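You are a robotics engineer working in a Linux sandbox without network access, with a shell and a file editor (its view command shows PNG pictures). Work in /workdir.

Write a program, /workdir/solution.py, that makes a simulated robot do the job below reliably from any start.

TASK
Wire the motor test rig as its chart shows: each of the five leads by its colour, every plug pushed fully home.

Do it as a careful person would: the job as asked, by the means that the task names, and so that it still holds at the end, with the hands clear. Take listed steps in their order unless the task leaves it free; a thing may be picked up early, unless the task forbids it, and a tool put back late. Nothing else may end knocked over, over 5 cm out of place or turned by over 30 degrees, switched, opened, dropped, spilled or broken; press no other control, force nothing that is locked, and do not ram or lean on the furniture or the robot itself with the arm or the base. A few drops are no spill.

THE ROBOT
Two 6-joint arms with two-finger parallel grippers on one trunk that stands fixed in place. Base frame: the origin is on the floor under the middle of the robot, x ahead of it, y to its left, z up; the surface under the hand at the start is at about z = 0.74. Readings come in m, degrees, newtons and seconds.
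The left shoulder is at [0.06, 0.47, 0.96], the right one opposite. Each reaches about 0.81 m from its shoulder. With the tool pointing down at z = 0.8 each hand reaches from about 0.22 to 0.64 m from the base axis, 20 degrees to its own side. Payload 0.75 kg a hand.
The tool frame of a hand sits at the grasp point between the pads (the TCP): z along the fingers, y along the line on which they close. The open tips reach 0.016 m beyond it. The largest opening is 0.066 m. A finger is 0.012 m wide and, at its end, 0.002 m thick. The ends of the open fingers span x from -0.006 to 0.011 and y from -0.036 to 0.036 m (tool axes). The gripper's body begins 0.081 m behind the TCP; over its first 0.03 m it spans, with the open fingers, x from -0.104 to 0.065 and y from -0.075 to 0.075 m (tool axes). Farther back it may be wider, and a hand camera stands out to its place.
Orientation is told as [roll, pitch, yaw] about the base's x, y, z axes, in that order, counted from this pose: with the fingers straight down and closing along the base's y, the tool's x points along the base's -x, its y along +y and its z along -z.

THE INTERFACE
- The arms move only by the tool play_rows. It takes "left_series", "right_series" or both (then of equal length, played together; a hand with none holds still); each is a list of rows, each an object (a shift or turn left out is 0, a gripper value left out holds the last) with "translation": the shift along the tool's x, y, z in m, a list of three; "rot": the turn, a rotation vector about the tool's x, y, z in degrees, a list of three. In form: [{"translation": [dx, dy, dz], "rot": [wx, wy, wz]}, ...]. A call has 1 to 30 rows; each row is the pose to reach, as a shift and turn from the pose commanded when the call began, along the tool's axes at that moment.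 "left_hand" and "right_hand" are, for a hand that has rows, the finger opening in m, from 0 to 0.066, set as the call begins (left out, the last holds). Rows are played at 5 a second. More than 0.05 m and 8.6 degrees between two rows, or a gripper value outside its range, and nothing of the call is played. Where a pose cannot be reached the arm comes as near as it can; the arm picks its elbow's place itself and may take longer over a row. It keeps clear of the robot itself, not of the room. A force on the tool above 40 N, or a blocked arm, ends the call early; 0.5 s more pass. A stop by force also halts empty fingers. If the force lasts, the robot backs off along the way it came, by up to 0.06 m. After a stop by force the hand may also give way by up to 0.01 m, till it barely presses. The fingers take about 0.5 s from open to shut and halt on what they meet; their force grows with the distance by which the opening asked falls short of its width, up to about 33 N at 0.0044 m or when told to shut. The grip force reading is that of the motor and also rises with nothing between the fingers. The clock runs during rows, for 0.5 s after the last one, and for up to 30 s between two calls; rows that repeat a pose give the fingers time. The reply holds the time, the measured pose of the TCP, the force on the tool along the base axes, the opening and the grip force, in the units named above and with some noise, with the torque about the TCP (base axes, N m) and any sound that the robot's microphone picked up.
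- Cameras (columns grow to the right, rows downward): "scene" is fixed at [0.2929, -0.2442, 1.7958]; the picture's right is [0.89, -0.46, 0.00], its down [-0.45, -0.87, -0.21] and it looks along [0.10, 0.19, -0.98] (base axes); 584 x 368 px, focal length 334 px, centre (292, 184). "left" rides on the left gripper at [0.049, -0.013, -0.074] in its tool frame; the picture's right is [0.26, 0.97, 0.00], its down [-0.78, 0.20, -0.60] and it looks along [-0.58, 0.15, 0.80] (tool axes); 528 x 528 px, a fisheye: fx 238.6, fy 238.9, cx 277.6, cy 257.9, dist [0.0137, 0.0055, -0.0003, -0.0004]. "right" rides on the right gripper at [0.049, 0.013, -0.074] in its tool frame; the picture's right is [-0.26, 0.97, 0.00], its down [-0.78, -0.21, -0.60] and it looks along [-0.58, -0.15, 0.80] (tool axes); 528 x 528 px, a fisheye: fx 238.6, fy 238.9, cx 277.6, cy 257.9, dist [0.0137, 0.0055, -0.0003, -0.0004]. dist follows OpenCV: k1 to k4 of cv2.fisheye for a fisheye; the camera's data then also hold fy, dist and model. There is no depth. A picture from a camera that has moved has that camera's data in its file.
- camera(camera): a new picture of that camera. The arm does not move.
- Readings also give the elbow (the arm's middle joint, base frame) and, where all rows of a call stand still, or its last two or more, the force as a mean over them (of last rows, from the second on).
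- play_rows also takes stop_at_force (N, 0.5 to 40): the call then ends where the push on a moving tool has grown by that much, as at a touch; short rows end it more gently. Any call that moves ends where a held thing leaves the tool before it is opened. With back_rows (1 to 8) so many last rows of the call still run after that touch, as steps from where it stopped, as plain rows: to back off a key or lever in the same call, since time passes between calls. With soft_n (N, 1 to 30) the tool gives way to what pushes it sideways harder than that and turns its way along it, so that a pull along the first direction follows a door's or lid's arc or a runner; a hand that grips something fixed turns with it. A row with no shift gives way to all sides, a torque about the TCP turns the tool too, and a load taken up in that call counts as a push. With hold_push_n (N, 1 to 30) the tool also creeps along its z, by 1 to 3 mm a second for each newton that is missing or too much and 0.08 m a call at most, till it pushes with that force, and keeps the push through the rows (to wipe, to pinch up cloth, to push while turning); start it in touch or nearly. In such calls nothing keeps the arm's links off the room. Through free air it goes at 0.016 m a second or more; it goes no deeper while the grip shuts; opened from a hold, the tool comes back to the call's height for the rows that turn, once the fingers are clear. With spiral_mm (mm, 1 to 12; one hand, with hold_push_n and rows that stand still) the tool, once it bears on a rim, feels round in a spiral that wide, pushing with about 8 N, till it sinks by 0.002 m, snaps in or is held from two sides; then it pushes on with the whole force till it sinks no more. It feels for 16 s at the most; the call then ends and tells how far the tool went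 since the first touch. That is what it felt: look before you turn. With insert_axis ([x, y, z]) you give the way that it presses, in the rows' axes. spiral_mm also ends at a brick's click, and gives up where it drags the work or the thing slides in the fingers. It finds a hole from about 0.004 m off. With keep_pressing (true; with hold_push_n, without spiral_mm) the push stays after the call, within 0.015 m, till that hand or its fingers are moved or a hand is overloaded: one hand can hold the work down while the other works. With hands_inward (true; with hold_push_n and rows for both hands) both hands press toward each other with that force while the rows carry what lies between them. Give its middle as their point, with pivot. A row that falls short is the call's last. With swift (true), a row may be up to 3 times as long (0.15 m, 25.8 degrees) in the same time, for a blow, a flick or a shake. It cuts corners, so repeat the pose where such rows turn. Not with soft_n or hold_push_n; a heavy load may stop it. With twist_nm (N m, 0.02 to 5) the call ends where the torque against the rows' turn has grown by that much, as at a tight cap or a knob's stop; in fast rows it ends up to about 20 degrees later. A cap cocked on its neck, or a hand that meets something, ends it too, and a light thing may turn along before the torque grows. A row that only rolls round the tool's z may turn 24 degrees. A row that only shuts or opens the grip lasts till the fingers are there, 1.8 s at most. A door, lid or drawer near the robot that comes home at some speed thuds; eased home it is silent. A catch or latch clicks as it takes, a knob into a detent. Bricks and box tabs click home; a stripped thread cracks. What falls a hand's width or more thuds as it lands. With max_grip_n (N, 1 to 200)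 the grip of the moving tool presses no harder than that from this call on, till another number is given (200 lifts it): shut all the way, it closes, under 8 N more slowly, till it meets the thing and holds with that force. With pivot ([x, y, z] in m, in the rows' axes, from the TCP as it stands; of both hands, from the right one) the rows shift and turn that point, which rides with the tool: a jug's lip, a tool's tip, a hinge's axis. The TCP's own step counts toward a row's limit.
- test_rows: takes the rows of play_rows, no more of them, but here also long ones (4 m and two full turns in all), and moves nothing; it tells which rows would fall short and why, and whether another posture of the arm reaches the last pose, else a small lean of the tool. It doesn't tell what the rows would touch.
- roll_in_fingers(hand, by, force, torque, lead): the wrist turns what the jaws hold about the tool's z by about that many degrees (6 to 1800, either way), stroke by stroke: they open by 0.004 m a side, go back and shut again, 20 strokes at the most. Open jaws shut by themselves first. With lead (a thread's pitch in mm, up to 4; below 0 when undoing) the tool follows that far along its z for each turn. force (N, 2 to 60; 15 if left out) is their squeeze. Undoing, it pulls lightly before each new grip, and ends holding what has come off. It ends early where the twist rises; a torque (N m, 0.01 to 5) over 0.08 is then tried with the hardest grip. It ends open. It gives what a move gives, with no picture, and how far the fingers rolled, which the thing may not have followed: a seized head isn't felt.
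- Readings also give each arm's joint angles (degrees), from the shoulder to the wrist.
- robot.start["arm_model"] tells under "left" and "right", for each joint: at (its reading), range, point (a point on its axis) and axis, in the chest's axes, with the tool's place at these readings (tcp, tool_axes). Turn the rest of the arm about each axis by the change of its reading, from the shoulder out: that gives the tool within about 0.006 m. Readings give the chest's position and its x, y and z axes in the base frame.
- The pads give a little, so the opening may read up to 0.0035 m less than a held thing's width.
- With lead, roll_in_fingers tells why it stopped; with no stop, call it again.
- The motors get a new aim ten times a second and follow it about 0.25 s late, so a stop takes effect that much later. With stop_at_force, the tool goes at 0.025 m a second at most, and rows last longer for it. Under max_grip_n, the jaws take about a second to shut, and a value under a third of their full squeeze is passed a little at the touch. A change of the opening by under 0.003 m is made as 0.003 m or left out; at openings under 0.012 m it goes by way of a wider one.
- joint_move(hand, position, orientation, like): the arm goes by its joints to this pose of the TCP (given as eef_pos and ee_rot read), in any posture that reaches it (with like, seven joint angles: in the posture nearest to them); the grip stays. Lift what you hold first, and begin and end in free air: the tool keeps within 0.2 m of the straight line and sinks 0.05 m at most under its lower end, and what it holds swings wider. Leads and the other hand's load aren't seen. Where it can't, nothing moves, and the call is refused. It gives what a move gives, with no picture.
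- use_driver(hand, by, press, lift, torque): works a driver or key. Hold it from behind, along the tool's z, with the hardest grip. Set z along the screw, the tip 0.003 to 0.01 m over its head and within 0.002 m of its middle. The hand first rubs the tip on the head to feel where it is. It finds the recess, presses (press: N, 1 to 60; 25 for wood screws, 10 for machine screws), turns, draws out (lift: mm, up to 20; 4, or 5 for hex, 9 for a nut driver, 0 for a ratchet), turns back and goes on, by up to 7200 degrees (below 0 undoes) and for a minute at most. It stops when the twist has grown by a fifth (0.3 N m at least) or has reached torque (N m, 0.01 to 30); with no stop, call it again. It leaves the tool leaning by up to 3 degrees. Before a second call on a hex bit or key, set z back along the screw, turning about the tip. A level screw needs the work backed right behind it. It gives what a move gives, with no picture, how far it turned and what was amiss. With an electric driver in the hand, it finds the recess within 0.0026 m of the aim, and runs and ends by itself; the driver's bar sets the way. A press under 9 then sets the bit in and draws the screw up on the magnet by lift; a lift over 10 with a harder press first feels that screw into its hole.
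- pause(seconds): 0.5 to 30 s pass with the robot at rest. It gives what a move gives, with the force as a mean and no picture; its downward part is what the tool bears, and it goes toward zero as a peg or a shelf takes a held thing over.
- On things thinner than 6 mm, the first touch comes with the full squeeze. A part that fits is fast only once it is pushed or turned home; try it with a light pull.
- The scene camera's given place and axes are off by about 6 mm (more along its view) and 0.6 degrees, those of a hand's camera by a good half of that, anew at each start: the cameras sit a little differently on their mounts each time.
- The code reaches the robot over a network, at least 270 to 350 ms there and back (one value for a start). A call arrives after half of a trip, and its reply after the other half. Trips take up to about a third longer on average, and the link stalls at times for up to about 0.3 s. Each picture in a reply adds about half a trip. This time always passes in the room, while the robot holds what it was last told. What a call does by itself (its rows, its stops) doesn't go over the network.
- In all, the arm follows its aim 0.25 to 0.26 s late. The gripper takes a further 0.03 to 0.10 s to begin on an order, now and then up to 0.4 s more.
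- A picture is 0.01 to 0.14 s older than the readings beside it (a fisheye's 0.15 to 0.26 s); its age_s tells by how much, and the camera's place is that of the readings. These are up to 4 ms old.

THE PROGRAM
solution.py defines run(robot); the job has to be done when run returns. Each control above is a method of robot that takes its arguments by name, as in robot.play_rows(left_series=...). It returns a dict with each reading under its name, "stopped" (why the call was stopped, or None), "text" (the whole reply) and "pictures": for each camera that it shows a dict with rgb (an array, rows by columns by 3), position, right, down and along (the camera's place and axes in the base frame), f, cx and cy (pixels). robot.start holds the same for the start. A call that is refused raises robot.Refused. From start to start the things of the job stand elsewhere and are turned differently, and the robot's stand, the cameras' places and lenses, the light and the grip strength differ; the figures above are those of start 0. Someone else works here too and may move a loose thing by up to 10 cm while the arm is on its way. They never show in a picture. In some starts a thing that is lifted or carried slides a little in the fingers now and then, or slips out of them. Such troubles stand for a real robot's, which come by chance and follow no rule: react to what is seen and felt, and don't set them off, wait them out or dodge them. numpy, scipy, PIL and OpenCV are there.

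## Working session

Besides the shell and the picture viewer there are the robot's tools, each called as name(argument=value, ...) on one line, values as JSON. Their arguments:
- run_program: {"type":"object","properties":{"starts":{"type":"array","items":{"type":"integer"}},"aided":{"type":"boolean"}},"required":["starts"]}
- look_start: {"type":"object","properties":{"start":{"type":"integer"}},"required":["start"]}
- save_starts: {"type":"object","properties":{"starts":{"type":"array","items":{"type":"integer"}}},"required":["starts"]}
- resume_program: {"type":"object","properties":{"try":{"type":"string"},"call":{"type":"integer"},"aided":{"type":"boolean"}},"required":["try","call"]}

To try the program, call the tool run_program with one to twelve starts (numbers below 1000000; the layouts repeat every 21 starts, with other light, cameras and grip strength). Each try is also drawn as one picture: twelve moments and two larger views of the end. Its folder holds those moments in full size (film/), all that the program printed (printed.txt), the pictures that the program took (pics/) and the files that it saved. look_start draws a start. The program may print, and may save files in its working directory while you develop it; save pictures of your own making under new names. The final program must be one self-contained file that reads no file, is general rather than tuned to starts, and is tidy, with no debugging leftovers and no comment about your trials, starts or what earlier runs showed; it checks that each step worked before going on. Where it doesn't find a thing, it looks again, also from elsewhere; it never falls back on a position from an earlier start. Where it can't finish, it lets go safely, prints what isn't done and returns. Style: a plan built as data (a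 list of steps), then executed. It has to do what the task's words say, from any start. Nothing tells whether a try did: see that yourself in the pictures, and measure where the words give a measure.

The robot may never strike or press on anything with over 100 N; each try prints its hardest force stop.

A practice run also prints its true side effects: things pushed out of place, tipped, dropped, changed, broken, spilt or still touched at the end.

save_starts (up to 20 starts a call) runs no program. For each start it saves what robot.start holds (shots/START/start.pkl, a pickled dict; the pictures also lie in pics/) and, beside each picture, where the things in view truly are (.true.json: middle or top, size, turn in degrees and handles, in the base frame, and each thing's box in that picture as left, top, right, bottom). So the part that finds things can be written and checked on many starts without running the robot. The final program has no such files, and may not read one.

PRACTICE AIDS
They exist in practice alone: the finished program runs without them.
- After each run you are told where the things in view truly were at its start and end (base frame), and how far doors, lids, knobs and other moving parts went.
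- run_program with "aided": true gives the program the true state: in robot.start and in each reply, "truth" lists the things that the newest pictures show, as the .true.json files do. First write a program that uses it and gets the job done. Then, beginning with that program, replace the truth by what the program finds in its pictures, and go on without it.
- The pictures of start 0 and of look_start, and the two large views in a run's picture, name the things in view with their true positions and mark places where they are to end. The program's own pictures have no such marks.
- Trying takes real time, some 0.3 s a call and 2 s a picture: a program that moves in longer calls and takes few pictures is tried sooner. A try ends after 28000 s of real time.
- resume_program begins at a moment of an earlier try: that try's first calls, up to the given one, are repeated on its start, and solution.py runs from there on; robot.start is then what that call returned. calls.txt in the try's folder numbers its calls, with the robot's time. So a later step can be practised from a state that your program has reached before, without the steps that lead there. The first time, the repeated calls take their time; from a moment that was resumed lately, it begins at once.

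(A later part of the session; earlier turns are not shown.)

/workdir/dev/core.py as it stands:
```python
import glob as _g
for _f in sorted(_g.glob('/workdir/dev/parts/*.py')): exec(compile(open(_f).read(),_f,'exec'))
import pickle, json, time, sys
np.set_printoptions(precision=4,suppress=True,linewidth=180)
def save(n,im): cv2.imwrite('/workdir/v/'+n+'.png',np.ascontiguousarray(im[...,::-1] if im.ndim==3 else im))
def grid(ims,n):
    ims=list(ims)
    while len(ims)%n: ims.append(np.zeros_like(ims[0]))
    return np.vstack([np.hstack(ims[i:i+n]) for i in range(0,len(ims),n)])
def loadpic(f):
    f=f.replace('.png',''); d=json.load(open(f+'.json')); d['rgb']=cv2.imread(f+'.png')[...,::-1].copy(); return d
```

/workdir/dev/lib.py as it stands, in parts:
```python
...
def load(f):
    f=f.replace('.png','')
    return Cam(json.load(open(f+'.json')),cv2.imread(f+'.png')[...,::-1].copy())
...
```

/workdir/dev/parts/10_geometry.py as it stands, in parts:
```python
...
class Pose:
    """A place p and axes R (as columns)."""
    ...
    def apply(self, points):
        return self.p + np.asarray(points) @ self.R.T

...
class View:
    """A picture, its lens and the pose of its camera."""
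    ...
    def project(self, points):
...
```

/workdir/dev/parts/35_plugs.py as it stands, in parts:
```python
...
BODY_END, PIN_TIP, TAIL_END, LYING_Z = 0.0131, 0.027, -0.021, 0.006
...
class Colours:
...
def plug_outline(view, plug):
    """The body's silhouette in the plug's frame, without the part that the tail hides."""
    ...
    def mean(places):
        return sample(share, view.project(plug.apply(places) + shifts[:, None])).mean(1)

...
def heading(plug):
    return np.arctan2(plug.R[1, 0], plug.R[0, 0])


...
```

run_program(starts=[2], aided=true)

```text
start 2: the program ran to its end; ended at 2451 s after 1464 calls; force stops 0; side effects: none; picture: runs/008_start2/film.png
truly, at the start (base frame, m): red test lead middle [0.373, 0.167, 0.742]; red test plug middle [0.496, 0.208, 0.746], turned 89.0 degrees; red test plug middle [0.494, 0.12, 0.746], turned 89.0 degrees; yellow test lead middle [0.294, -0.106, 0.742]; yellow test plug middle [0.424, -0.101, 0.746], turned 73.0 degrees; yellow test plug middle [0.398, -0.185, 0.746], turned 73.0 degrees; black test lead middle [0.342, 0.315, 0.742]; black test plug middle [0.444, 0.395, 0.746], turned 108.0 degrees; black test plug middle [0.471, 0.312, 0.746], turned 108.0 degrees; blue test lead middle [0.298, -0.241, 0.742]; blue test plug middle [0.427, -0.256, 0.746], turned 63.0 degrees; blue test plug middle [0.388, -0.335, 0.746], turned 63.0 degrees; purple test lead middle [0.285, 0.018, 0.742]; purple test plug middle [0.41, 0.051, 0.746], turned 85.0 degrees; purple test plug middle [0.402, -0.037, 0.746], turned 85.0 degrees
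truly, at the end (base frame, m): red test lead middle [0.411, 0.195, 0.763]; red test plug middle [0.529, 0.229, 0.788], turned 90.0 degrees; red test plug middle [0.529, 0.162, 0.788], turned 90.0 degrees; yellow test lead middle [0.4, -0.008, 0.755]; yellow test plug middle [0.529, 0.074, 0.788], turned 90.0 degrees; yellow test plug middle [0.503, -0.093, 0.746], turned 88.0 degrees; black test lead middle [0.439, 0.145, 0.775]; black test plug middle [0.527, 0.009, 0.788], turned 89.0 degrees; black test plug middle [0.529, 0.277, 0.788], turned 90.0 degrees; blue test lead middle [0.371, -0.138, 0.745]; blue test plug middle [0.501, -0.076, 0.747], turned 105.0 degrees; blue test plug middle [0.481, -0.196, 0.747], turned 104.0 degrees; purple test lead middle [0.405, -0.155, 0.754]; purple test plug middle [0.504, -0.122, 0.747], turned 63.0 degrees; purple test plug middle [0.528, -0.235, 0.788], turned 90.0 degrees
plug_in ('red', 2): the plug has slipped
plug_in ('red', 3): the pin doesn't find the hole
plug_in ('yellow', 7): the pin doesn't find the hole
plug_in ('black', 6): stopped in row 4 (left hand): the arm was blocked; the commanded pose is now the measured one
plug_in ('blue', 8): the pin doesn't find the hole
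plug_in ('blue', 10): the pin doesn't find the hole
plug_in ('purple', 9): the pin doesn't find the hole
plug_in ('purple', 11): the pin doesn't find the hole
plug_in ('yellow', 7): the pin doesn't find the hole
plug_in ('black', 6): the plug couldn't be picked up
plug_in ('blue', 8): the pin doesn't find the hole
plug_in ('blue', 10): the pin doesn't find the hole
plug_in ('purple', 9): the pin doesn't find the hole
plug_in ('yellow', 7): the pin doesn't find the hole
plug_in ('black', 6): the plug couldn't be picked up
plug_in ('blue', 8): the pin doesn't find the hole
plug_in ('blue', 10): the pin doesn't find the hole
plug_in ('purple', 9): the pin doesn't find the hole
plug_in ('yellow', 7): the plug has slipped
plug_in ('black', 6): the plug couldn't be picked up
plug_in ('blue', 8): the pin doesn't find the hole
plug_in ('blue', 10): the pin doesn't find the hole
plug_in ('purple', 9): the pin doesn't find the hole
[Step(action='plug_in', args=('yellow', 7), tries=4), Step(action='plug_in', args=('black', 6), tries=4), Step(action='plug_in', args=('blue', 8), tries=4), Step(action='plug_in', args=('blue', 10), tries=4), Step(action='plug_in', args=('purple', 9), tries=4)]
```

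```bash
cd /workdir/runs/008_start2; wc log.txt; head -90 log.txt | cut -c1-220
```

```text
  2137  43543 224871 log.txt
  3     8   travel left [-140.  140.  170.] err [-0.7 -0.7  0.9] [-0.1  0.2  0.1] dq -0.01 0.15 0.64 1.02 0.42 -0.70 F [-1.9  3.   0.9]
  5    12   travel left [-120.  200.  150.] err [ 0.1 -0.1  0.5] [-0.3  0.1  0.1] dq 0.13 1.46 0.79 0.11 0.25 0.11 F [ 0.3 -0.6 -2.6]
  6    12 mount [ 6.3  0.4 -2.7  1.9  0.6  3.1]
  6    12     sight left True [-13.4 -12.5  -4.7] [-1.4  2.6  2. ]
  6    12     sight left True [ 1.6 -1.9  1.9] [-0.7 -0.5 -0.1]
  7    17   travel left [-80. 120. 110.] err [-0.8  0.   0.2] [-0.1  0.2 -0.1] dq -0.11 0.09 0.94 0.59 -0.32 -0.39 F [-2.1  3.1  1.1]
  8    17     sight left True [-0.1  0.3 -1. ] [-0.  -0.2  0.1]
  9    20   travel left [-30. 100. 180.] err [ 0.2  0.6 -0.2] [-0.1  0.3  0.4] dq 0.12 2.11 0.66 0.10 0.57 0.25 F [ 0.6 -0.5 -2.1]
 10    20     sight left True [-0.1  1.   1.3] [-0.1  0.2 -0.1]
 10    20       true red te [-45.  108.9   5.8] [0.494, 0.12, 0.746] -1.0 90
 10    20     saw red [-48.1  98.7   6.1] y-1 p-0.2 r5 0.92; red [-46.1 187.1   6. ] y-1 p-0.2 r1 0.89;
 11    24   travel left [-60. 300. 180.] err [-1.1 -0.  -0.2] [-0.1 -0.1  0. ] dq 0.25 1.38 0.31 -0.28 0.05 0.38 F [ 3.3 -1.9 -1.4]
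 12    24     sight left True [-0.7 -0.5  0.5] [-0.3  0.   0. ]
 12    24       true black  [-69.7 299.4   6.2] [0.471, 0.312, 0.746] 18.0 90
 12    24     saw red [-48.1  98.2   6. ] y-2 p-0.1 r0 0.79; red [-46.2 186.1   6. ] y-3 p-0.3 r-1 0.73;
 13    27   travel left [-211.3  335.3  220.2] err [-1.3 -0.4  0.3] [-0.1 -0.   0.1] dq 0.02 0.73 0.13 -0.14 -0.18 0.43 F [ 3.2 -1.8 -0.2]
 14    32   travel right [-140. -140.  170.] err [ 0.5  0.2 -0.1] [0.2 0.2 0. ] dq -0.30 0.23 0.75 0.63 -0.03 -0.40 F [-1.4 -2.5  0.9]
 16    36   travel right [-120. -200.  150.] err [1.3 1.3 1.7] [ 0.7 -0.2 -0.1] dq 0.07 1.47 0.75 -0.07 -0.20 0.32 F [ 1.2  1.4 -1.7]
 17    36 mount [ 4.3 -1.3 -3.6 -1.4 -2.2 -0.5]
 17    36     sight right True [-10.4   3.2   5. ] [-0.8 -1.5  2.3]
 17    36     sight right True [ 0.8 -0.3 -0.9] [-0.3 -0.2 -0.3]
 18    40   travel right [ -80. -120.  110.] err [-0.3 -0.4 -0.3] [-0.  -0.1  0.2] dq -0.11 0.16 1.08 0.12 -0.43 -0.08 F [-2.2 -3.3  0.9]
 19    40     sight right True [-0.5 -0.9 -0.9] [-0.1 -0.3 -0. ]
 20    43   travel right [ -30. -100.  180.] err [-0.8  0.2  1.9] [ 0.2 -0.1 -0.1] dq 0.29 1.92 0.89 -0.24 0.42 0.44 F [ 0.7  0.4 -2. ]
 21    43     sight right True [ 0.1 -0.1  0.1] [0.  0.1 0.1]
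 21    43       true yellow [-118.7 -118.9    6.6] [0.424, -0.101, 0.746] -17.0 90
 21    43 PLUG_IN red 2 0
 22    48   travel right [-212.3 -368.   220.6] err [-1.5 -0.2 -1.4] [-0.2  0.2  0.2] dq 0.34 0.95 0.26 -0.28 -0.26 0.16 F [ 3.3  1.6 -0.1]
 22    48  pick left red [-46.2 186.1   6. ] y-3 p-0.3 r-1 tilt 30
 23    52   travel left [-47.8 186.1  69.8] err [ 1.1  0.4 -0.1] [0.1 0.1 0.1] dq -0.21 0.41 -0.37 0.62 0.62 -0.50 F [ 1.1 -0.2  1.9]
 24    52     sight left True [ 1.  -0.5  0.1] [-0. -0. -0.]
 24    52       true red te [-47.1 190.3   5.9] [0.496, 0.208, 0.746] -1.0 90
 24    52     saw red [-48.   98.6   6.1] y-1 p0.2 r1 0.76; red [-46.2 186.7   6.3] y-1 p0.1 r-4 0.87; black [-71.  288.5   6.4] y17 p0.7 r-0 0.97;
 25    55   glide [-47.9 186.7  37.2] err [ 0.1  0.9 -1.2] [ 0.4  0.2 -0.2] dq -0.16 0.44 -0.18 0.50 0.56 -0.69 F [0.5 0.4 1.6]
 26    55     sight left True [-0.   0.6 -0.4] [-0.1 -0.  -0.1]
 26    55       true red te [-47.5 190.8   5.7] [0.496, 0.208, 0.746] -1.0 90
 27    57   glide [-47.2 186.7  20.7] err [0.8 1.  0.5] [ 0.1 -0.1  0. ] dq 0.10 0.28 0.84 -0.51 -0.19 0.35 F [-2.3  2.   1.4]
 28    59   grip 0 0.0109 [-46.2 187.3  21.3]
 29    60   glide [-51.2 187.3  61.3] err [-1.6  0.6 -1.1] [ 0.1  0.1 -0.1] dq -0.11 1.86 0.25 -0.38 -0.37 0.29 F [ 3.7 -2.5 -2.8]
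 29    60  picked [ -6.8   0.  -12.8] y0 p-30.1 r0
 29    60  insert 2 y 0.207 roll -0.0
 30    63   travel left [-53.4 207.   62.5] err [0.7 1.4 1.1] [-0.1 -0.3  0.4] dq 0.04 0.12 0.26 -0.28 0.38 0.59 F [ 0.7 -0.6  0.1]
 31    65   glide [-44.4 207.   62.5] err [-0.5 -0.8 -0.3] [-0.4  0.   0.2] dq 0.18 0.30 0.90 -0.23 -0.53 0.53 F [-3.4  2.   1.2]
 32    65     sight left True [-0.1 -0.7  0.1] [ 0.1 -0.   0.1]
 32    65       true red te [-44.4 210.8  41.5] [0.499, 0.228, 0.782] 0.0 107
 32    65     held [ 3.3 -0.7 -0.5] y0 p-2.1 r0 tip [ 3.3 -0.6 -1.5] 0.21 0.0109
 32    65 RECOVER Setback('the plug has slipped')
 33    67   grip 0.026 0.026 [-45.7 206.1  62.3]
 33    67 PLUG_IN red 3 0
 33    67  pick left red [-48.   98.6   6.1] y-1 p0.2 r1 tilt 30
 34    70   travel left [-49.7  98.6  69.9] err [ 0.3 -0.6  0.8] [-0.3 -0.  -0.1] dq -0.19 0.21 0.07 0.66 0.21 -0.64 F [ 1.1 -0.7  2.4]
 35    70     sight left True [ 0.4  0.3 -0.2] [ 0.  -0.1  0. ]
 35    70       true red te [-49.4 102.6   5.3] [0.494, 0.12, 0.746] -1.0 90
 35    70     saw red [-48.3  98.6   6.3] y-2 p-0.0 r-4 0.93; red [-40.1 204.7   6. ] y5 p-0.2 r0 0.79;
 36    72   glide [-50.   98.7  37.1] err [ 0.4 -0.5  0.7] [-0.3 -0.3  0.1] dq -0.09 0.21 0.25 -0.13 0.06 0.34 F [ 0.3 -0.5  1.8]
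 37    72     sight left True [0.6 0.1 0.1] [0.  0.1 0. ]
 37    72       true red te [-49.6 102.4   4.9] [0.494, 0.12, 0.746] -1.0 90
 38    75   glide [-51.   98.6  20.5] err [ 0.7  0.1 -0.6] [-0.1 -0.1  0.1] dq -0.17 0.39 0.08 0.05 0.17 0.11 F [ 0.5 -1.1  0.9]
 39    77   grip 0 0.0109 [-50.8  98.1  19.3]
 40    78   glide [-55.8  98.1  59.3] err [-0.4  0.3  1.1] [-0.1  0.2 -0.1] dq -0.22 1.84 0.28 0.11 -0.36 -0.08 F [ 2.  -4.  -3.1]
 40    78  picked [ -5.    0.  -11.7] y0 p-30.1 r0
 40    78  insert 3 y 0.14 roll -0.0
 41    81   travel left [-54.5 140.   60.7] err [ 1.7 -0.1  1. ] [-0.3 -0.1  0.2] dq 0.02 0.34 -0.02 0.23 0.16 0.03 F [ 0.6 -1.3  1. ]
 42    83   glide [-45.5 140.   60.7] err [ 0.2  1.  -0.5] [0.2 0.1 0.1] dq 0.10 0.38 0.80 -0.03 -0.11 0.06 F [-2.4  3.6  0.7]
 43    83     sight left True [-0.6  0.  -0. ] [-0.  -0.1 -0. ]
 43    83       true red te [-44.8 145.4  43.9] [0.499, 0.163, 0.785] 0.0 101
 43    83     held [-4.8 -0.7 -0.4] y0 p6.7 r-0 tip [-5.  -0.6  2.8] 0.63 0.0109
 44    86   glide [-31.2 140.7  60.6] err [-0.8  0.1  0.2] [-0.2  0.1  0.2] dq 0.14 0.21 1.05 0.07 -0.31 0.28 F [-3.7  2.9  0.3]
 45    87   glide [-25.2 140.7  60.6] err [-2.5 -1.1 -1.7] [ 0.3  0.3 -0.1] dq 0.42 0.40 1.02 -0.04 -0.02 0.38 F [-6.2  3.2  1.8]
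 46    89   glide [-20.2 140.7  60.6] err [-7.5 -2.7 -3. ] [ 0.5  0.8 -0.3] dq 1.00 0.32 1.46 0.14 0.40 0.48 F [-10.2   6.4   1.8]
 47    90   press 2 x 2.1 tip [ -5.4 136.8  44.4] err [-7.3 -3.2 -3.2] [ 0.6  1.1 -0.3] dq 1.58 0.60 1.33 0.98 1.17 0.15 F [-16.3   7.3   1.7]
 48    92   glide [-48.2 140.7  60.6] err [-0.4 -0.1  0.5] [-0.1 -0.1 -0.2] dq -0.17 1.77 0.44 0.14 -0.04 -0.16 F [ 2.9 -4.5 -2.9]
 49    94   glide [-39.2 140.7  60.6] err [2.6 0.2 1.8] [-0.1 -0.5 -0.4] dq 0.11 0.21 1.12 -0.31 -0.38 0.13 F [-3.2  2.6  0.2]
 50    94     sight left True [ 0.2 -0.1  0. ] [ 0. -0. -0.]
 50    94       true red te [-36.8 145.5  45.8] [0.507, 0.163, 0.787] 0.0 94
 50    94     held [-3.8 -0.5 -0.6] y0 p7.1 r0 tip [-4.  -0.5  2.7] 0.66 0.0109
 51    96   glide [-32.  140.5  60.9] err [ 1.3 -0.5  0.9] [ 0.1 -0.3 -0. ] dq 0.25 0.36 0.86 -0.51 -0.00 0.48 F [-3.1  4.1  1.6]
 52    97   glide [-26.  140.5  60.9] err [-1.  -0.7  0.3] [ 0.1 -0.3 -0. ] dq 0.45 0.18 1.27 -0.89 -0.22 1.00 F [-5.7  3.8  2.1]
 53    98   glide [-21.  140.5  60.9] err [-5.6 -1.   0.4] [-0.2  0.5  0.1] dq 0.69 -0.32 1.99 -0.00 -0.10 0.74 F [-12.8   8.    6.6]
 54   100   press 2 x 2.1 tip [ -3.3 138.5  46.7] err [-5.3 -1.6 -0.9] [0.2 0.8 0.3] dq 1.54 0.08 1.57 0.62 0.85 0.83 F [-18.2   8.    7.8]
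 55   102   glide [-49.  140.5  60.9] err [ 1.  -0.2 -0.6] [ 0.2  0.2 -0. ] dq -0.22 2.16 -0.20 0.32 0.51 -0.46 F [ 3.6 -3.2 -2.7]
 56   103   glide [-40.  140.5  60.9] err [ 2.1  1.7 -1.1] [ 0.1  0.  -0. ] dq 0.20 0.31 1.09 -0.24 -0.17 0.29 F [-3.8  2.9  1. ]
 57   103     sight left True [ 0.3 -0.1 -0. ] [-0.  0.  0.]
 57   103       true red te [-38.8 146.4  42.6] [0.505, 0.164, 0.784] 1.0 96
 57   103     held [-2.8 -0.4 -0.3] y0 p4.9 r-0 tip [-2.9 -0.2  2. ] 0.56 0.0109
 58   105   glide [-33.6 140.4  60.8] err [-0.4 -0.2 -0.6] [0.1 0.1 0.1] dq -0.15 0.32 -0.00 0.32 0.49 -0.22 F [ 0.9 -1.1  1.6]
 59   107   glide [-27.6 140.4  60.8] err [ 0.9 -0.2  0.4] [-0.   0.2 -0.2] dq 0.23 0.34 0.86 0.28 0.04 -0.26 F [-4.4  3.  -0.8]
 60   108   glide [-22.6 140.4  60.8] err [-2.8 -0.8 -1. ] [ 0.3  0.2 -0.4] dq 0.57 0.23 1.33 0.21 0.03 0.17 F [-8.2  4.8  3. ]
 61   110   press 2 x 2.1 tip [  0.1 138.8  47.1] err [-2.  -1.2 -0.8] [ 0.2  0.3 -0.1] dq 1.13 0.43 1.23 0.45 0.52 0.14 F [-8.3  2.7  1.4]
 62   112   glide [-50.6 140.4  60.8] err [-0.2 -0.4  0.1] [-0.1 -0.  -0.3] dq -0.19 1.91 0.20 0.40 0.11 -0.55 F [ 4.5 -3.7 -2.9]
```

```bash
cd /workdir/runs/008_start2; tail -1 log.txt; grep -n -A6 " insert " log.txt | grep -E "insert|true|held" | cut -c1-150 | paste - - - | sed 's/  */ /g; s/[0-9]*[-:] *[0-9]* [0-9]* //g' | cut -c1-200; grep -c snap log.txt; grep '!!' log.txt | cut -c1-150 | head -40
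```

```text
1464  2451 real 4190 cpu 85
insert 2 y 0.207 roll -0.0	true red te [-44.4 210.8 41.5] [0.499, 0.228, 0.782] 0.0 107	held [ 3.3 -0.7 -0.5] y0 p-2.1 r0 tip [ 3.3 -0.6 -1.5] 0.21 0.0109
insert 3 y 0.14 roll -0.0	true red te [-44.8 145.4 43.9] [0.499, 0.163, 0.785] 0.0 101	held [-4.8 -0.7 -0.4] y0 p6.7 r-0 tip [-5. -0.6 2.8] 0.63 0.0109
insert 5 y 0.052 roll -0.0	true yellow [-43.6 55.2 46.3] [0.5, 0.075, 0.788] 0.0 90	held [0.3 0. 0.1] y-0 p-0.8 r0 tip [ 0.3 -0. -0.3] 0.8 0.0109
insert 7 y -0.057 roll 6.0	true yellow [-43.7 -54.8 44.6] [0.5, -0.035, 0.786] -1.0 96	held [-0.6 -0.2 0.5] y0 p8.0 r0 tip [-0.9 -0.2 4.3] 0.7 0.0109
insert 1 y 0.255 roll -0.0	true black [-44.8 259.4 47.3] [0.499, 0.279, 0.789] 1.0 87	held [-1.3 0.1 0.1] y-0 p-2.7 r-0 tip [-1.3 0.1 -1.1] 0.52 0.0109
insert 6 y -0.013 roll -12.0	true black [-46.8 -8.7 44.3] [0.497, 0.011, 0.786] 1.0 86	held [-2.7 0.2 0. ] y-0 p1.4 r0 tip [-2.7 0.2 0.7] 0.63 0.0109
insert 8 y -0.101 roll 0.0	true blue t [-45.7 -99.7 43.4] [0.498, -0.08, 0.785] 0.0 90	held [-1.5 -0.1 0.9] y-0 p4.3 r0 tip [-1.6 -0.1 2.9] 0.57 0.0109
insert 10 y -0.211 roll 0.0	true blue t [ -44.8 -208.7 45.4] [0.499, -0.189, 0.787] 0.0 88	held [-0. -0.5 0.7] y0 p1.9 r0 tip [-0.1 -0.4 1.7] 0.62 0.0109
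insert 9 y -0.145 roll 0.0	true purple [ -44.6 -141.7 46.5] [0.499, -0.122, 0.788] 0.0 91	held [-0. -0.3 0.8] y0 p2.8 r-0 tip [-0. -0.2 2.1] 0.61 0.0109
insert 11 y -0.257 roll 0.0	true purple [ -40.7 -253.8 46.6] [0.503, -0.234, 0.788] 1.0 95	held [ 0.7 -0.1 0.6] y0 p2.9 r0 tip [0.6 0. 2. ] 0.66 0.0112
insert 2 y 0.207 roll -0.0	true red te [-43.8 209.2 47.7] [0.5, 0.229, 0.789] 1.0 88	held [-1.6 0.1 0.1] y-0 p-1.8 r-0 tip [-1.6 0.1 -0.7] 0.53 0.0109
insert 3 y 0.14 roll -0.0	true red te [-43.8 141.3 46.6] [0.5, 0.161, 0.788] 1.0 89	held [-1.3 0.2 0.3] y-0 p-0.1 r-0 tip [-1.3 0.2 0.3] 0.56 0.0109
insert 7 y -0.057 roll 6.0	true yellow [-41.7 -55.7 43.7] [0.502, -0.036, 0.785] 0.0 93	held [-1. 0.1 0.8] y0 p3.1 r0 tip [-1. 0.2 2.3] 0.78 0.0109
insert 8 y -0.101 roll 0.0	true blue t [-43.5 -96.4 45.8] [0.5, -0.077, 0.787] 0.0 91	held [-0.7 -0. 0.9] y0 p1.1 r0 tip [-0.7 -0. 1.4] 0.75 0.0109
insert 10 y -0.211 roll 0.0	true blue t [ -43.5 -207.4 46.9] [0.5, -0.188, 0.788] 1.0 90	held [-0.7 -0.1 0.8] y0 p1.0 r0 tip [-0.7 0. 1.3] 0.58 0.0109
insert 9 y -0.145 roll 0.0	true purple [ -43.6 -142.4 47.1] [0.5, -0.123, 0.788] 0.0 92	held [ 0.4 -0.3 0.6] y0 p3.3 r0 tip [ 0.3 -0.3 2.2] 0.63 0.0109
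insert 11 y -0.257 roll 0.0	true purple [ -42.5 -255.5 47.3] [0.501, -0.236, 0.788] -1.0 95	held [-0.6 -0.7 0.8] y-0 p4.9 r0 tip [-0.7 -0.7 3.2] 0.5 0.0112
insert 7 y -0.057 roll 6.0	true yellow [-43.6 -54.5 47.3] [0.5, -0.035, 0.788] 1.0 91	held [-0.1 -0.1 1.2] y0 p2.0 r0 tip [-0.1 0.1 2.2] 0.77 0.0109
insert 8 y -0.101 roll 0.0	true blue t [-43.7 -99.5 47.5] [0.5, -0.08, 0.788] 0.0 86	held [-0.5 -0.1 0.8] y0 p3.7 r0 tip [-0.5 -0.1 2.6] 0.42 0.0109
insert 10 y -0.211 roll 0.0	true blue t [ -41.7 -212.5 42.6] [0.502, -0.193, 0.783] -1.0 87	held [ 1.5 -0.3 0.6] y0 p0.6 r0 tip [ 1.5 -0.3 0.9] 0.66 0.0109
insert 9 y -0.145 roll 0.0	true purple [ -43.8 -141.5 44.7] [0.5, -0.122, 0.785] 0.0 95	held [-1.8 0.3 0.8] y0 p3.5 r0 tip [-1.9 0.3 2.5] 0.74 0.0109
insert 7 y -0.057 roll 6.0	true yellow [-38.8 -55.6 50.7] [0.505, -0.036, 0.791] 2.0 89	held [ 2. 0.2 -0.1] y-0 p0.6 r-0 tip [2. 0.2 0.2] 0.13 0.0112
insert 8 y -0.101 roll 0.0	true blue t [-45.7 -99.5 44.7] [0.498, -0.08, 0.785] 1.0 91	held [-0.8 -0.1 1.1] y0 p-1.5 r0 tip [-0.8 0. 0.4] 0.76 0.0109
insert 10 y -0.211 roll 0.0	true blue t [ -44.7 -209.5 47.7] [0.499, -0.19, 0.788] 0.0 89	held [-1.4 -0. 1.7] y0 p-0.2 r0 tip [-1.4 0.1 1.7] 0.83 0.0109
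insert 9 y -0.145 roll 0.0	true purple [ -42.7 -143.5 43.8] [0.501, -0.124, 0.784] 1.0 92	held [-1.3 0.2 0.8] y0 p2.4 r0 tip [-1.3 0.3 1.9] 0.66 0.0109
5
132   236       !! ['heard: snap']
222   385       !! ['heard: snap']
258   446       !! ['stopped in row 4 (left hand): the arm was blocked; the commanded pose is now the measured one']
552   905       !! ['heard: snap']
573   938       !! ['heard: snap']
933  1528       !! ['heard: snap']
```

```bash
cd /workdir/dev; cat > lk.py <<'E'
from core import *
def looks(run):
    L=pickle.load(open(f'/workdir/runs/{run}/looks.pkl','rb'))
    for l in L:
        l['T']=Pose(l['tp'],l['tR'])
    return L
def view(l):
    p=dict(l['pic']); p['rgb']=cv2.imdecode(l['jpg'],1); return View(p,Pose(l['p'],l['R']))
def crop(v,c,w,h,z,g=0.7):
    M=np.array([[z,0,-z*(c[0]-w/2)+(z-1)/2],[0,z,-z*(c[1]-h/2)+(z-1)/2]],float)
    im=cv2.warpAffine(v.rgb,M,(int(w*z),int(h*z)),flags=cv2.INTER_CUBIC); return (255*(im/190).clip(0,1)**g).astype(np.uint8),M
def dots(im,M,px,col=(255,255,0)):
    for p in px: cv2.circle(im,tuple((M@np.r_[p,1]).round().astype(int)),1,col,-1)
def heldpic(l,z=3):
    v=view(l); im,M=crop(v,v.project(l['T'].apply([0.008,0,0.012]))+[0,-5],80,110,z)
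    if 'held' in l:
        P=l['T']@Pose(*l['held']); dots(im,M,v.project(P.apply(np.vstack([plug_outline(v,P).points[::3],[PIN_TIP,0,0]]))))
    cv2.putText(im,str(l['n']),(5,20),0,0.6,(255,255,0),2); return im
E
cat > t1.py <<'E'
from lk import *
L=looks('008_start2'); ims=[]; last=None
for l in L:
    if 'held' in l and (last is None or not np.allclose(last,l['anchor'][0])): ims.append(heldpic(l)); last=l['anchor'][0]
save('a',grid(ims[:28],7))
E
python t1.py
```

```text
(no output)
```

View /workdir/v/a.png

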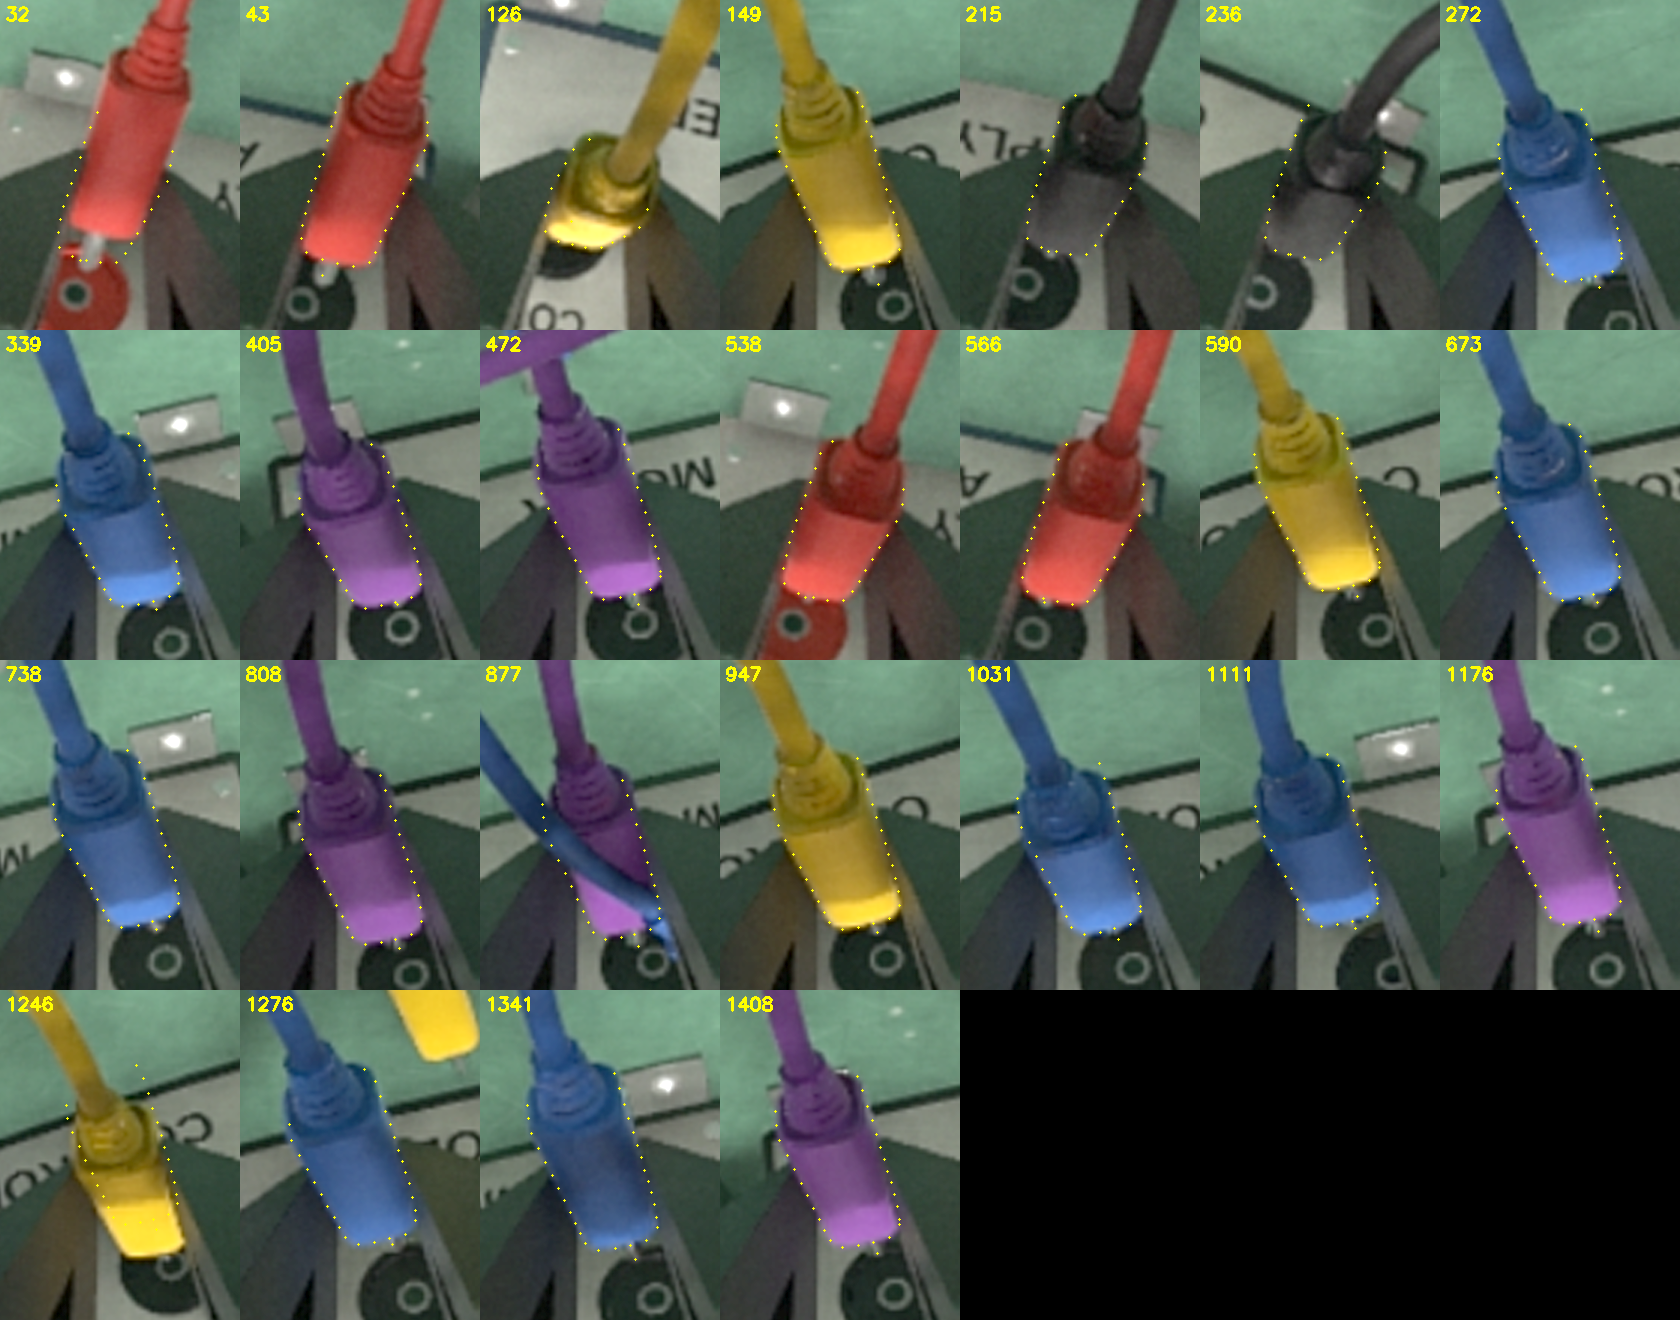

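```bash
cd /workdir/dev; cat >> lk.py <<'E'
def true_plug(l,origin):
    P=l['T']@Pose(*l['anchor'])
    t=min((t for t in l['truth'] if t['name']==l['colour']+' test plug'),key=lambda t:np.linalg.norm(np.array(t['centre'])-origin-P.p))
    return np.array(t['centre'])-origin,t['yaw']-90,t['tilt']-90
E
cat > t7.py <<'E'
from lk import *
L=looks('008_start2'); O=np.array([0.543,0.022,0.740]); groups={}
for l in L:
    if 'held' in l: groups.setdefault(tuple(l['anchor'][0]),[]).append(l)
for g in groups.values():
    rows=[]
    for l in g:
        c,yaw,pitch=true_plug(l,O); A=l['T']@Pose(*l['anchor']); H=l['T']@Pose(*l['held'])
        pa,ph=(np.degrees(np.arcsin(P.R[2,0])) for P in (A,H))
        rows.append(np.r_[(A.p-c)*1000,pa-pitch,(H.p-c)*1000,ph-pitch,(H.p[2]-c[2])*1000+27*np.radians(ph-pitch),np.degrees(heading(H))-yaw])
    rows=np.array(rows); tilt=np.degrees(np.arctan2(Pose(*g[0]['anchor']).R[2,0],-Pose(*g[0]['anchor']).R[0,0]))
    print(g[0]['n'],g[0]['hand'][0],g[0]['colour'][:3],'tilt %.0f'%tilt,len(g),'anchor-true first',rows[0,:4].round(1),'| fit-true mean',rows[:,4:].mean(0).round(1),'sd',rows[:,[4,6,7,8]].std(0).round(1))
E
python t7.py; cd ../runs/008_start2; awk '$1>=272 && $1<=296' log.txt | cut -c1-170 | grep -v sight
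```

```text
32 l red tilt 30 1 anchor-true first [  0.1  -0.2   6.4 -17. ] | fit-true mean [  3.4  -0.9   5.9 -19.2  -3.1   0.5] sd [0. 0. 0. 0.]
43 l red tilt 30 8 anchor-true first [  0.3   0.2   2.8 -11. ] | fit-true mean [-2.8 -0.5  3.  -6.6 -0.2 -0.1] sd [0.9 0.3 2.7 1.3]
126 l yel tilt 50 1 anchor-true first [ 0.9 -0.2  0.5  0.2] | fit-true mean [ 1.2 -0.2  0.6 -0.6  0.3  0. ] sd [0. 0. 0. 0.]
149 r yel tilt 30 8 anchor-true first [-0.5 -0.   0.7 -6. ] | fit-true mean [-1.1  0.2  1.4  0.9  1.8  0.1] sd [0.2 0.4 0.7 0.3]
215 l bla tilt 30 1 anchor-true first [ 1.4 -0.5  0.3  3.4] | fit-true mean [ 0.1 -0.4  0.4  0.8  0.8 -1.1] sd [0. 0. 0. 0.]
236 l bla tilt 35 3 anchor-true first [ 2.4 -0.7 -0.9  3.9] | fit-true mean [ 1.9 -0.2 -0.3  5.3  2.2 -1.2] sd [1.8 0.5 3.3 1.9]
272 r blu tilt 30 8 anchor-true first [ 0.6  0.5 -0.3 -0.2] | fit-true mean [-0.4  0.2  0.4  3.7  2.1  0.2] sd [0.7 0.2 1.5 0.8]
339 r blu tilt 30 8 anchor-true first [ 0.6  0.4 -0.6  1.8] | fit-true mean [ 0.7  0.2 -0.   5.1  2.4  0.1] sd [0.8 0.3 2.1 0.8]
405 r pur tilt 35 8 anchor-true first [ 0.3  0.6 -0.5 -1.1] | fit-true mean [-0.   0.2  0.5  1.3  1.1  0.1] sd [0.4 0.3 0.9 0.6]
472 r pur tilt 30 8 anchor-true first [-1.5  0.7  0.9 -5.1] | fit-true mean [-1.5  0.3  2.   0.8  2.3 -0.1] sd [0.5 0.4 1.2 0.8]
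538 l red tilt 30 2 anchor-true first [ 0.9 -0.6  1.   2.2] | fit-true mean [-0.8 -0.4  0.9  0.2  1.  -0.8] sd [0.1 0.3 0.2 0.4]
566 l red tilt 30 1 anchor-true first [0.8 0.2 0.2 1. ] | fit-true mean [-0.6  0.4  0.6  0.9  1.  -0.9] sd [0. 0. 0. 0.]
590 r yel tilt 30 8 anchor-true first [-1.2  0.2  0.6 -2.9] | fit-true mean [-1.9  0.3  1.9  1.1  2.4 -0.2] sd [0.3 0.4 0.5 0.5]
673 r blu tilt 30 8 anchor-true first [-1.  -0.1  0.4 -0.7] | fit-true mean [-1.   0.2  1.   1.8  1.9  0.4] sd [0.4 0.3 0.7 0.4]
738 r blu tilt 30 8 anchor-true first [-0.3  0.  -0.  -0.1] | fit-true mean [-0.8  0.2  1.3  1.3  1.9 -0.1] sd [0.5 0.6 1.  0.3]
808 r pur tilt 30 8 anchor-true first [-0.9  0.4 -0.6 -2.1] | fit-true mean [-0.9  0.2  1.2  1.3  1.8  0. ] sd [0.4 0.6 0.6 0.6]
877 r pur tilt 30 8 anchor-true first [-1.4  1.1  0.7 -5.2] | fit-true mean [-0.9  0.1  2.1  0.2  2.2  0.3] sd [1.  0.5 3.1 1.8]
947 r yel tilt 31 8 anchor-true first [-0.3  0.7 -0.2 -1.1] | fit-true mean [-0.6  0.2  0.9  1.8  1.8 -0.1] sd [0.2 0.2 0.4 0.3]
1031 r blu tilt 30 8 anchor-true first [ 0.   0.9 -1.4  4. ] | fit-true mean [-0.4  0.4  0.   7.4  3.5  0.2] sd [0.8 0.4 1.8 1. ]
1111 r blu tilt 30 8 anchor-true first [-1.4  0.5  0.3  2.4] | fit-true mean [-0.2  0.2  0.6  3.5  2.2  0.1] sd [0.4 0.3 0.5 0.4]
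1176 r pur tilt 30 8 anchor-true first [-1.6  0.7  1.5 -5.1] | fit-true mean [-3.1  0.7  2.8 -0.5  2.5  0.1] sd [0.4 0.3 0.8 0.6]
1246 r yel tilt 30 1 anchor-true first [-5.6  0.3 -4.3  0.8] | fit-true mean [-3.6  0.6 -4.4  1.4 -3.7 -2. ] sd [0. 0. 0. 0.]
1276 r blu tilt 30 8 anchor-true first [ 0.2  0.8  0.3 -1.1] | fit-true mean [-1.2  0.3  1.1 -0.9  0.6 -0.3] sd [0.4 0.2 0.8 0.2]
1341 r blu tilt 25 8 anchor-true first [ 0.3  0.4 -0.1  1. ] | fit-true mean [-0.3  0.4  1.2  1.1  1.7 -0.5] sd [0.7 0.7 0.7 0.4]
1408 r pur tilt 30 8 anchor-true first [-1.5  0.6  1.8 -2.1] | fit-true mean [-2.2  0.4  2.3  0.9  2.7  0.1] sd [0.4 0.3 0.6 0.5]
272   474       true blue t [-45.7 -99.7  43.4] [0.498, -0.08, 0.785] 0.0 90
272   474     held [-1.5 -0.1  0.9] y-0 p4.3 r0 tip [-1.6 -0.1  2.9] 0.57 0.0109
273   477   glide [ -36.  -100.9   60.7] err [ 0.1  0.6 -0.4] [ 0.  -0.3  0.4] dq 0.15 0.33 1.08 -0.15 -0.45 -0.13 F [-3.2 -3.6  1.3]
274   478   glide [ -30.  -100.9   60.7] err [ 0.1  0.5 -1.3] [ 0.  -0.3 -0. ] dq 0.22 0.48 1.07 -0.45 -0.46 0.40 F [-4.4 -3.9  1.2]
275   480   glide [ -25.  -100.9   60.7] err [-4.   3.  -1.4] [0.  0.2 0.3] dq 0.62 0.42 1.24 -0.06 -0.37 0.17 F [-6.5 -4.3  1. ]
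276   481   press 2 x 2.1 tip [ -2.  -98.   47.2] err [-4.1  2.8 -0.6] [-0.3  0.4  0.5] dq 1.34 0.54 1.16 0.64 0.25 -0.26 F [-8.5 -3.3 -0.5]
277   483   glide [ -53.  -100.9   60.7] err [-1.7  0.2 -0.7] [-0.   0.2  0.2] dq -0.14 2.19 0.35 0.38 -0.05 -0.51 F [ 4.9  4.7 -2.5]
278   484   glide [ -44.  -100.9   60.7] err [ 0.4 -0.6  0.4] [0.1 0.1 0.2] dq 0.02 0.29 1.25 0.21 -0.48 -0.43 F [-4.3 -4.7  0. ]
279   484       true blue t [-42.8 -99.7  45.4] [0.501, -0.08, 0.787] 0.0 85
279   484     held [-1.  -0.2  0.7] y-0 p5.1 r0 tip [-1.1 -0.2  3.1] 0.69 0.0109
280   487   glide [ -36.3 -100.8   60.9] err [0.9 0.2 0.6] [-0.2 -0.1 -0.2] dq 0.14 0.56 0.68 -0.17 0.08 0.08 F [-3.  -2.2  1.5]
281   488   glide [ -30.3 -100.8   60.9] err [-0.1 -0.6 -0.5] [-0.3 -0.1  0. ] dq 0.17 0.50 1.05 -0.39 -0.14 0.18 F [-4.5 -4.2  0.2]
282   489   glide [ -25.3 -100.8   60.9] err [-3.7  2.6 -0. ] [0.1 0.2 0.2] dq 0.54 0.32 1.31 -0.06 -0.20 0.19 F [-4.4 -3.6  1.9]
283   491   press 2 x 2.1 tip [ -1.4 -97.2  47.5] err [-3.4  3.8 -0.2] [-0.   0.5  0.1] dq 1.30 0.70 0.75 0.82 0.62 0.04 F [-8.5 -3.7  2. ]
284   493   glide [ -53.3 -100.8   60.9] err [-0.3 -0.1 -0.6] [-0.2 -0.1 -0.2] dq -0.08 2.38 0.09 0.02 0.26 -0.05 F [ 4.5  5.  -1.9]
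285   494   glide [ -44.3 -100.8   60.9] err [0.7 1.4 1.7] [ 0.1 -0.1  0. ] dq 0.20 0.47 0.69 -0.07 0.09 0.05 F [-3.9 -3.8  1.5]
286   494       true blue t [-42.8 -96.7  47.4] [0.501, -0.077, 0.789] 0.0 85
286   494     held [-0.2 -0.4  0.8] y0 p2.3 r0 tip [-0.3 -0.3  1.9] 0.67 0.0109
287   497   glide [ -37.7 -100.6   60.8] err [-0.3 -0.7  0.4] [ 0.   0.2 -0.2] dq -0.19 0.54 0.21 0.42 0.27 -0.33 F [0.9 0.9 1.3]
288   498   glide [ -31.7 -100.6   60.8] err [0.5 0.3 0.6] [-0.1  0.2  0.1] dq 0.12 0.54 0.58 0.25 0.30 -0.46 F [-3.4 -3.8  1.4]
289   500   glide [ -26.7 -100.6   60.8] err [-2.8  0.9  0.4] [-0.2  0.1 -0. ] dq 0.46 0.32 1.05 -0.07 0.40 0.25 F [-8.4 -7.4  3.2]
290   501   press 2 x 2.1 tip [ -0.6 -99.9  48.2] err [-2.7  1.3  0.3] [ 0.2  0.3 -0.5] dq 1.13 0.36 1.14 0.72 0.68 0.49 F [-11.1  -6.    4.9]
291   503   glide [ -54.7 -100.6   60.8] err [ 0.5  0.4 -1.1] [ 0.1  0.2 -0.2] dq -0.21 2.55 -0.16 0.66 0.30 -0.42 F [ 4.7  5.4 -2.5]
292   505   glide [ -45.7 -100.6   60.8] err [ 0.3  1.7 -0.2] [ 0.5 -0.1  0.1] dq 0.13 0.43 0.97 0.21 -0.31 -0.02 F [-4.  -3.8  1.3]
293   505       true blue t [-43.8 -96.7  45.4] [0.5, -0.077, 0.787] 0.0 88
293   505     held [-0.9 -0.3  0.7] y0 p4.3 r0 tip [-1.  -0.2  2.7] 0.47 0.0109
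294   507   glide [ -36.6 -100.7   61. ] err [0.7 0.4 0.5] [ 0.4 -0.3  0.1] dq 0.09 0.24 1.30 -0.07 -0.42 0.18 F [-4.1 -4.2  1.2]
295   508   glide [ -30.6 -100.7   61. ] err [0.8 0.9 0.1] [ 0.3 -0.3  0.1] dq 0.13 0.31 1.26 -0.24 -0.44 0.29 F [-3.9 -3.1  0.8]
296   510   glide [ -25.6 -100.7   61. ] err [-3.6  3.9 -1.3] [0.2 0.  0.1] dq 0.62 0.42 1.25 -0.12 -0.21 0.63 F [-7.  -5.5  2. ]
```

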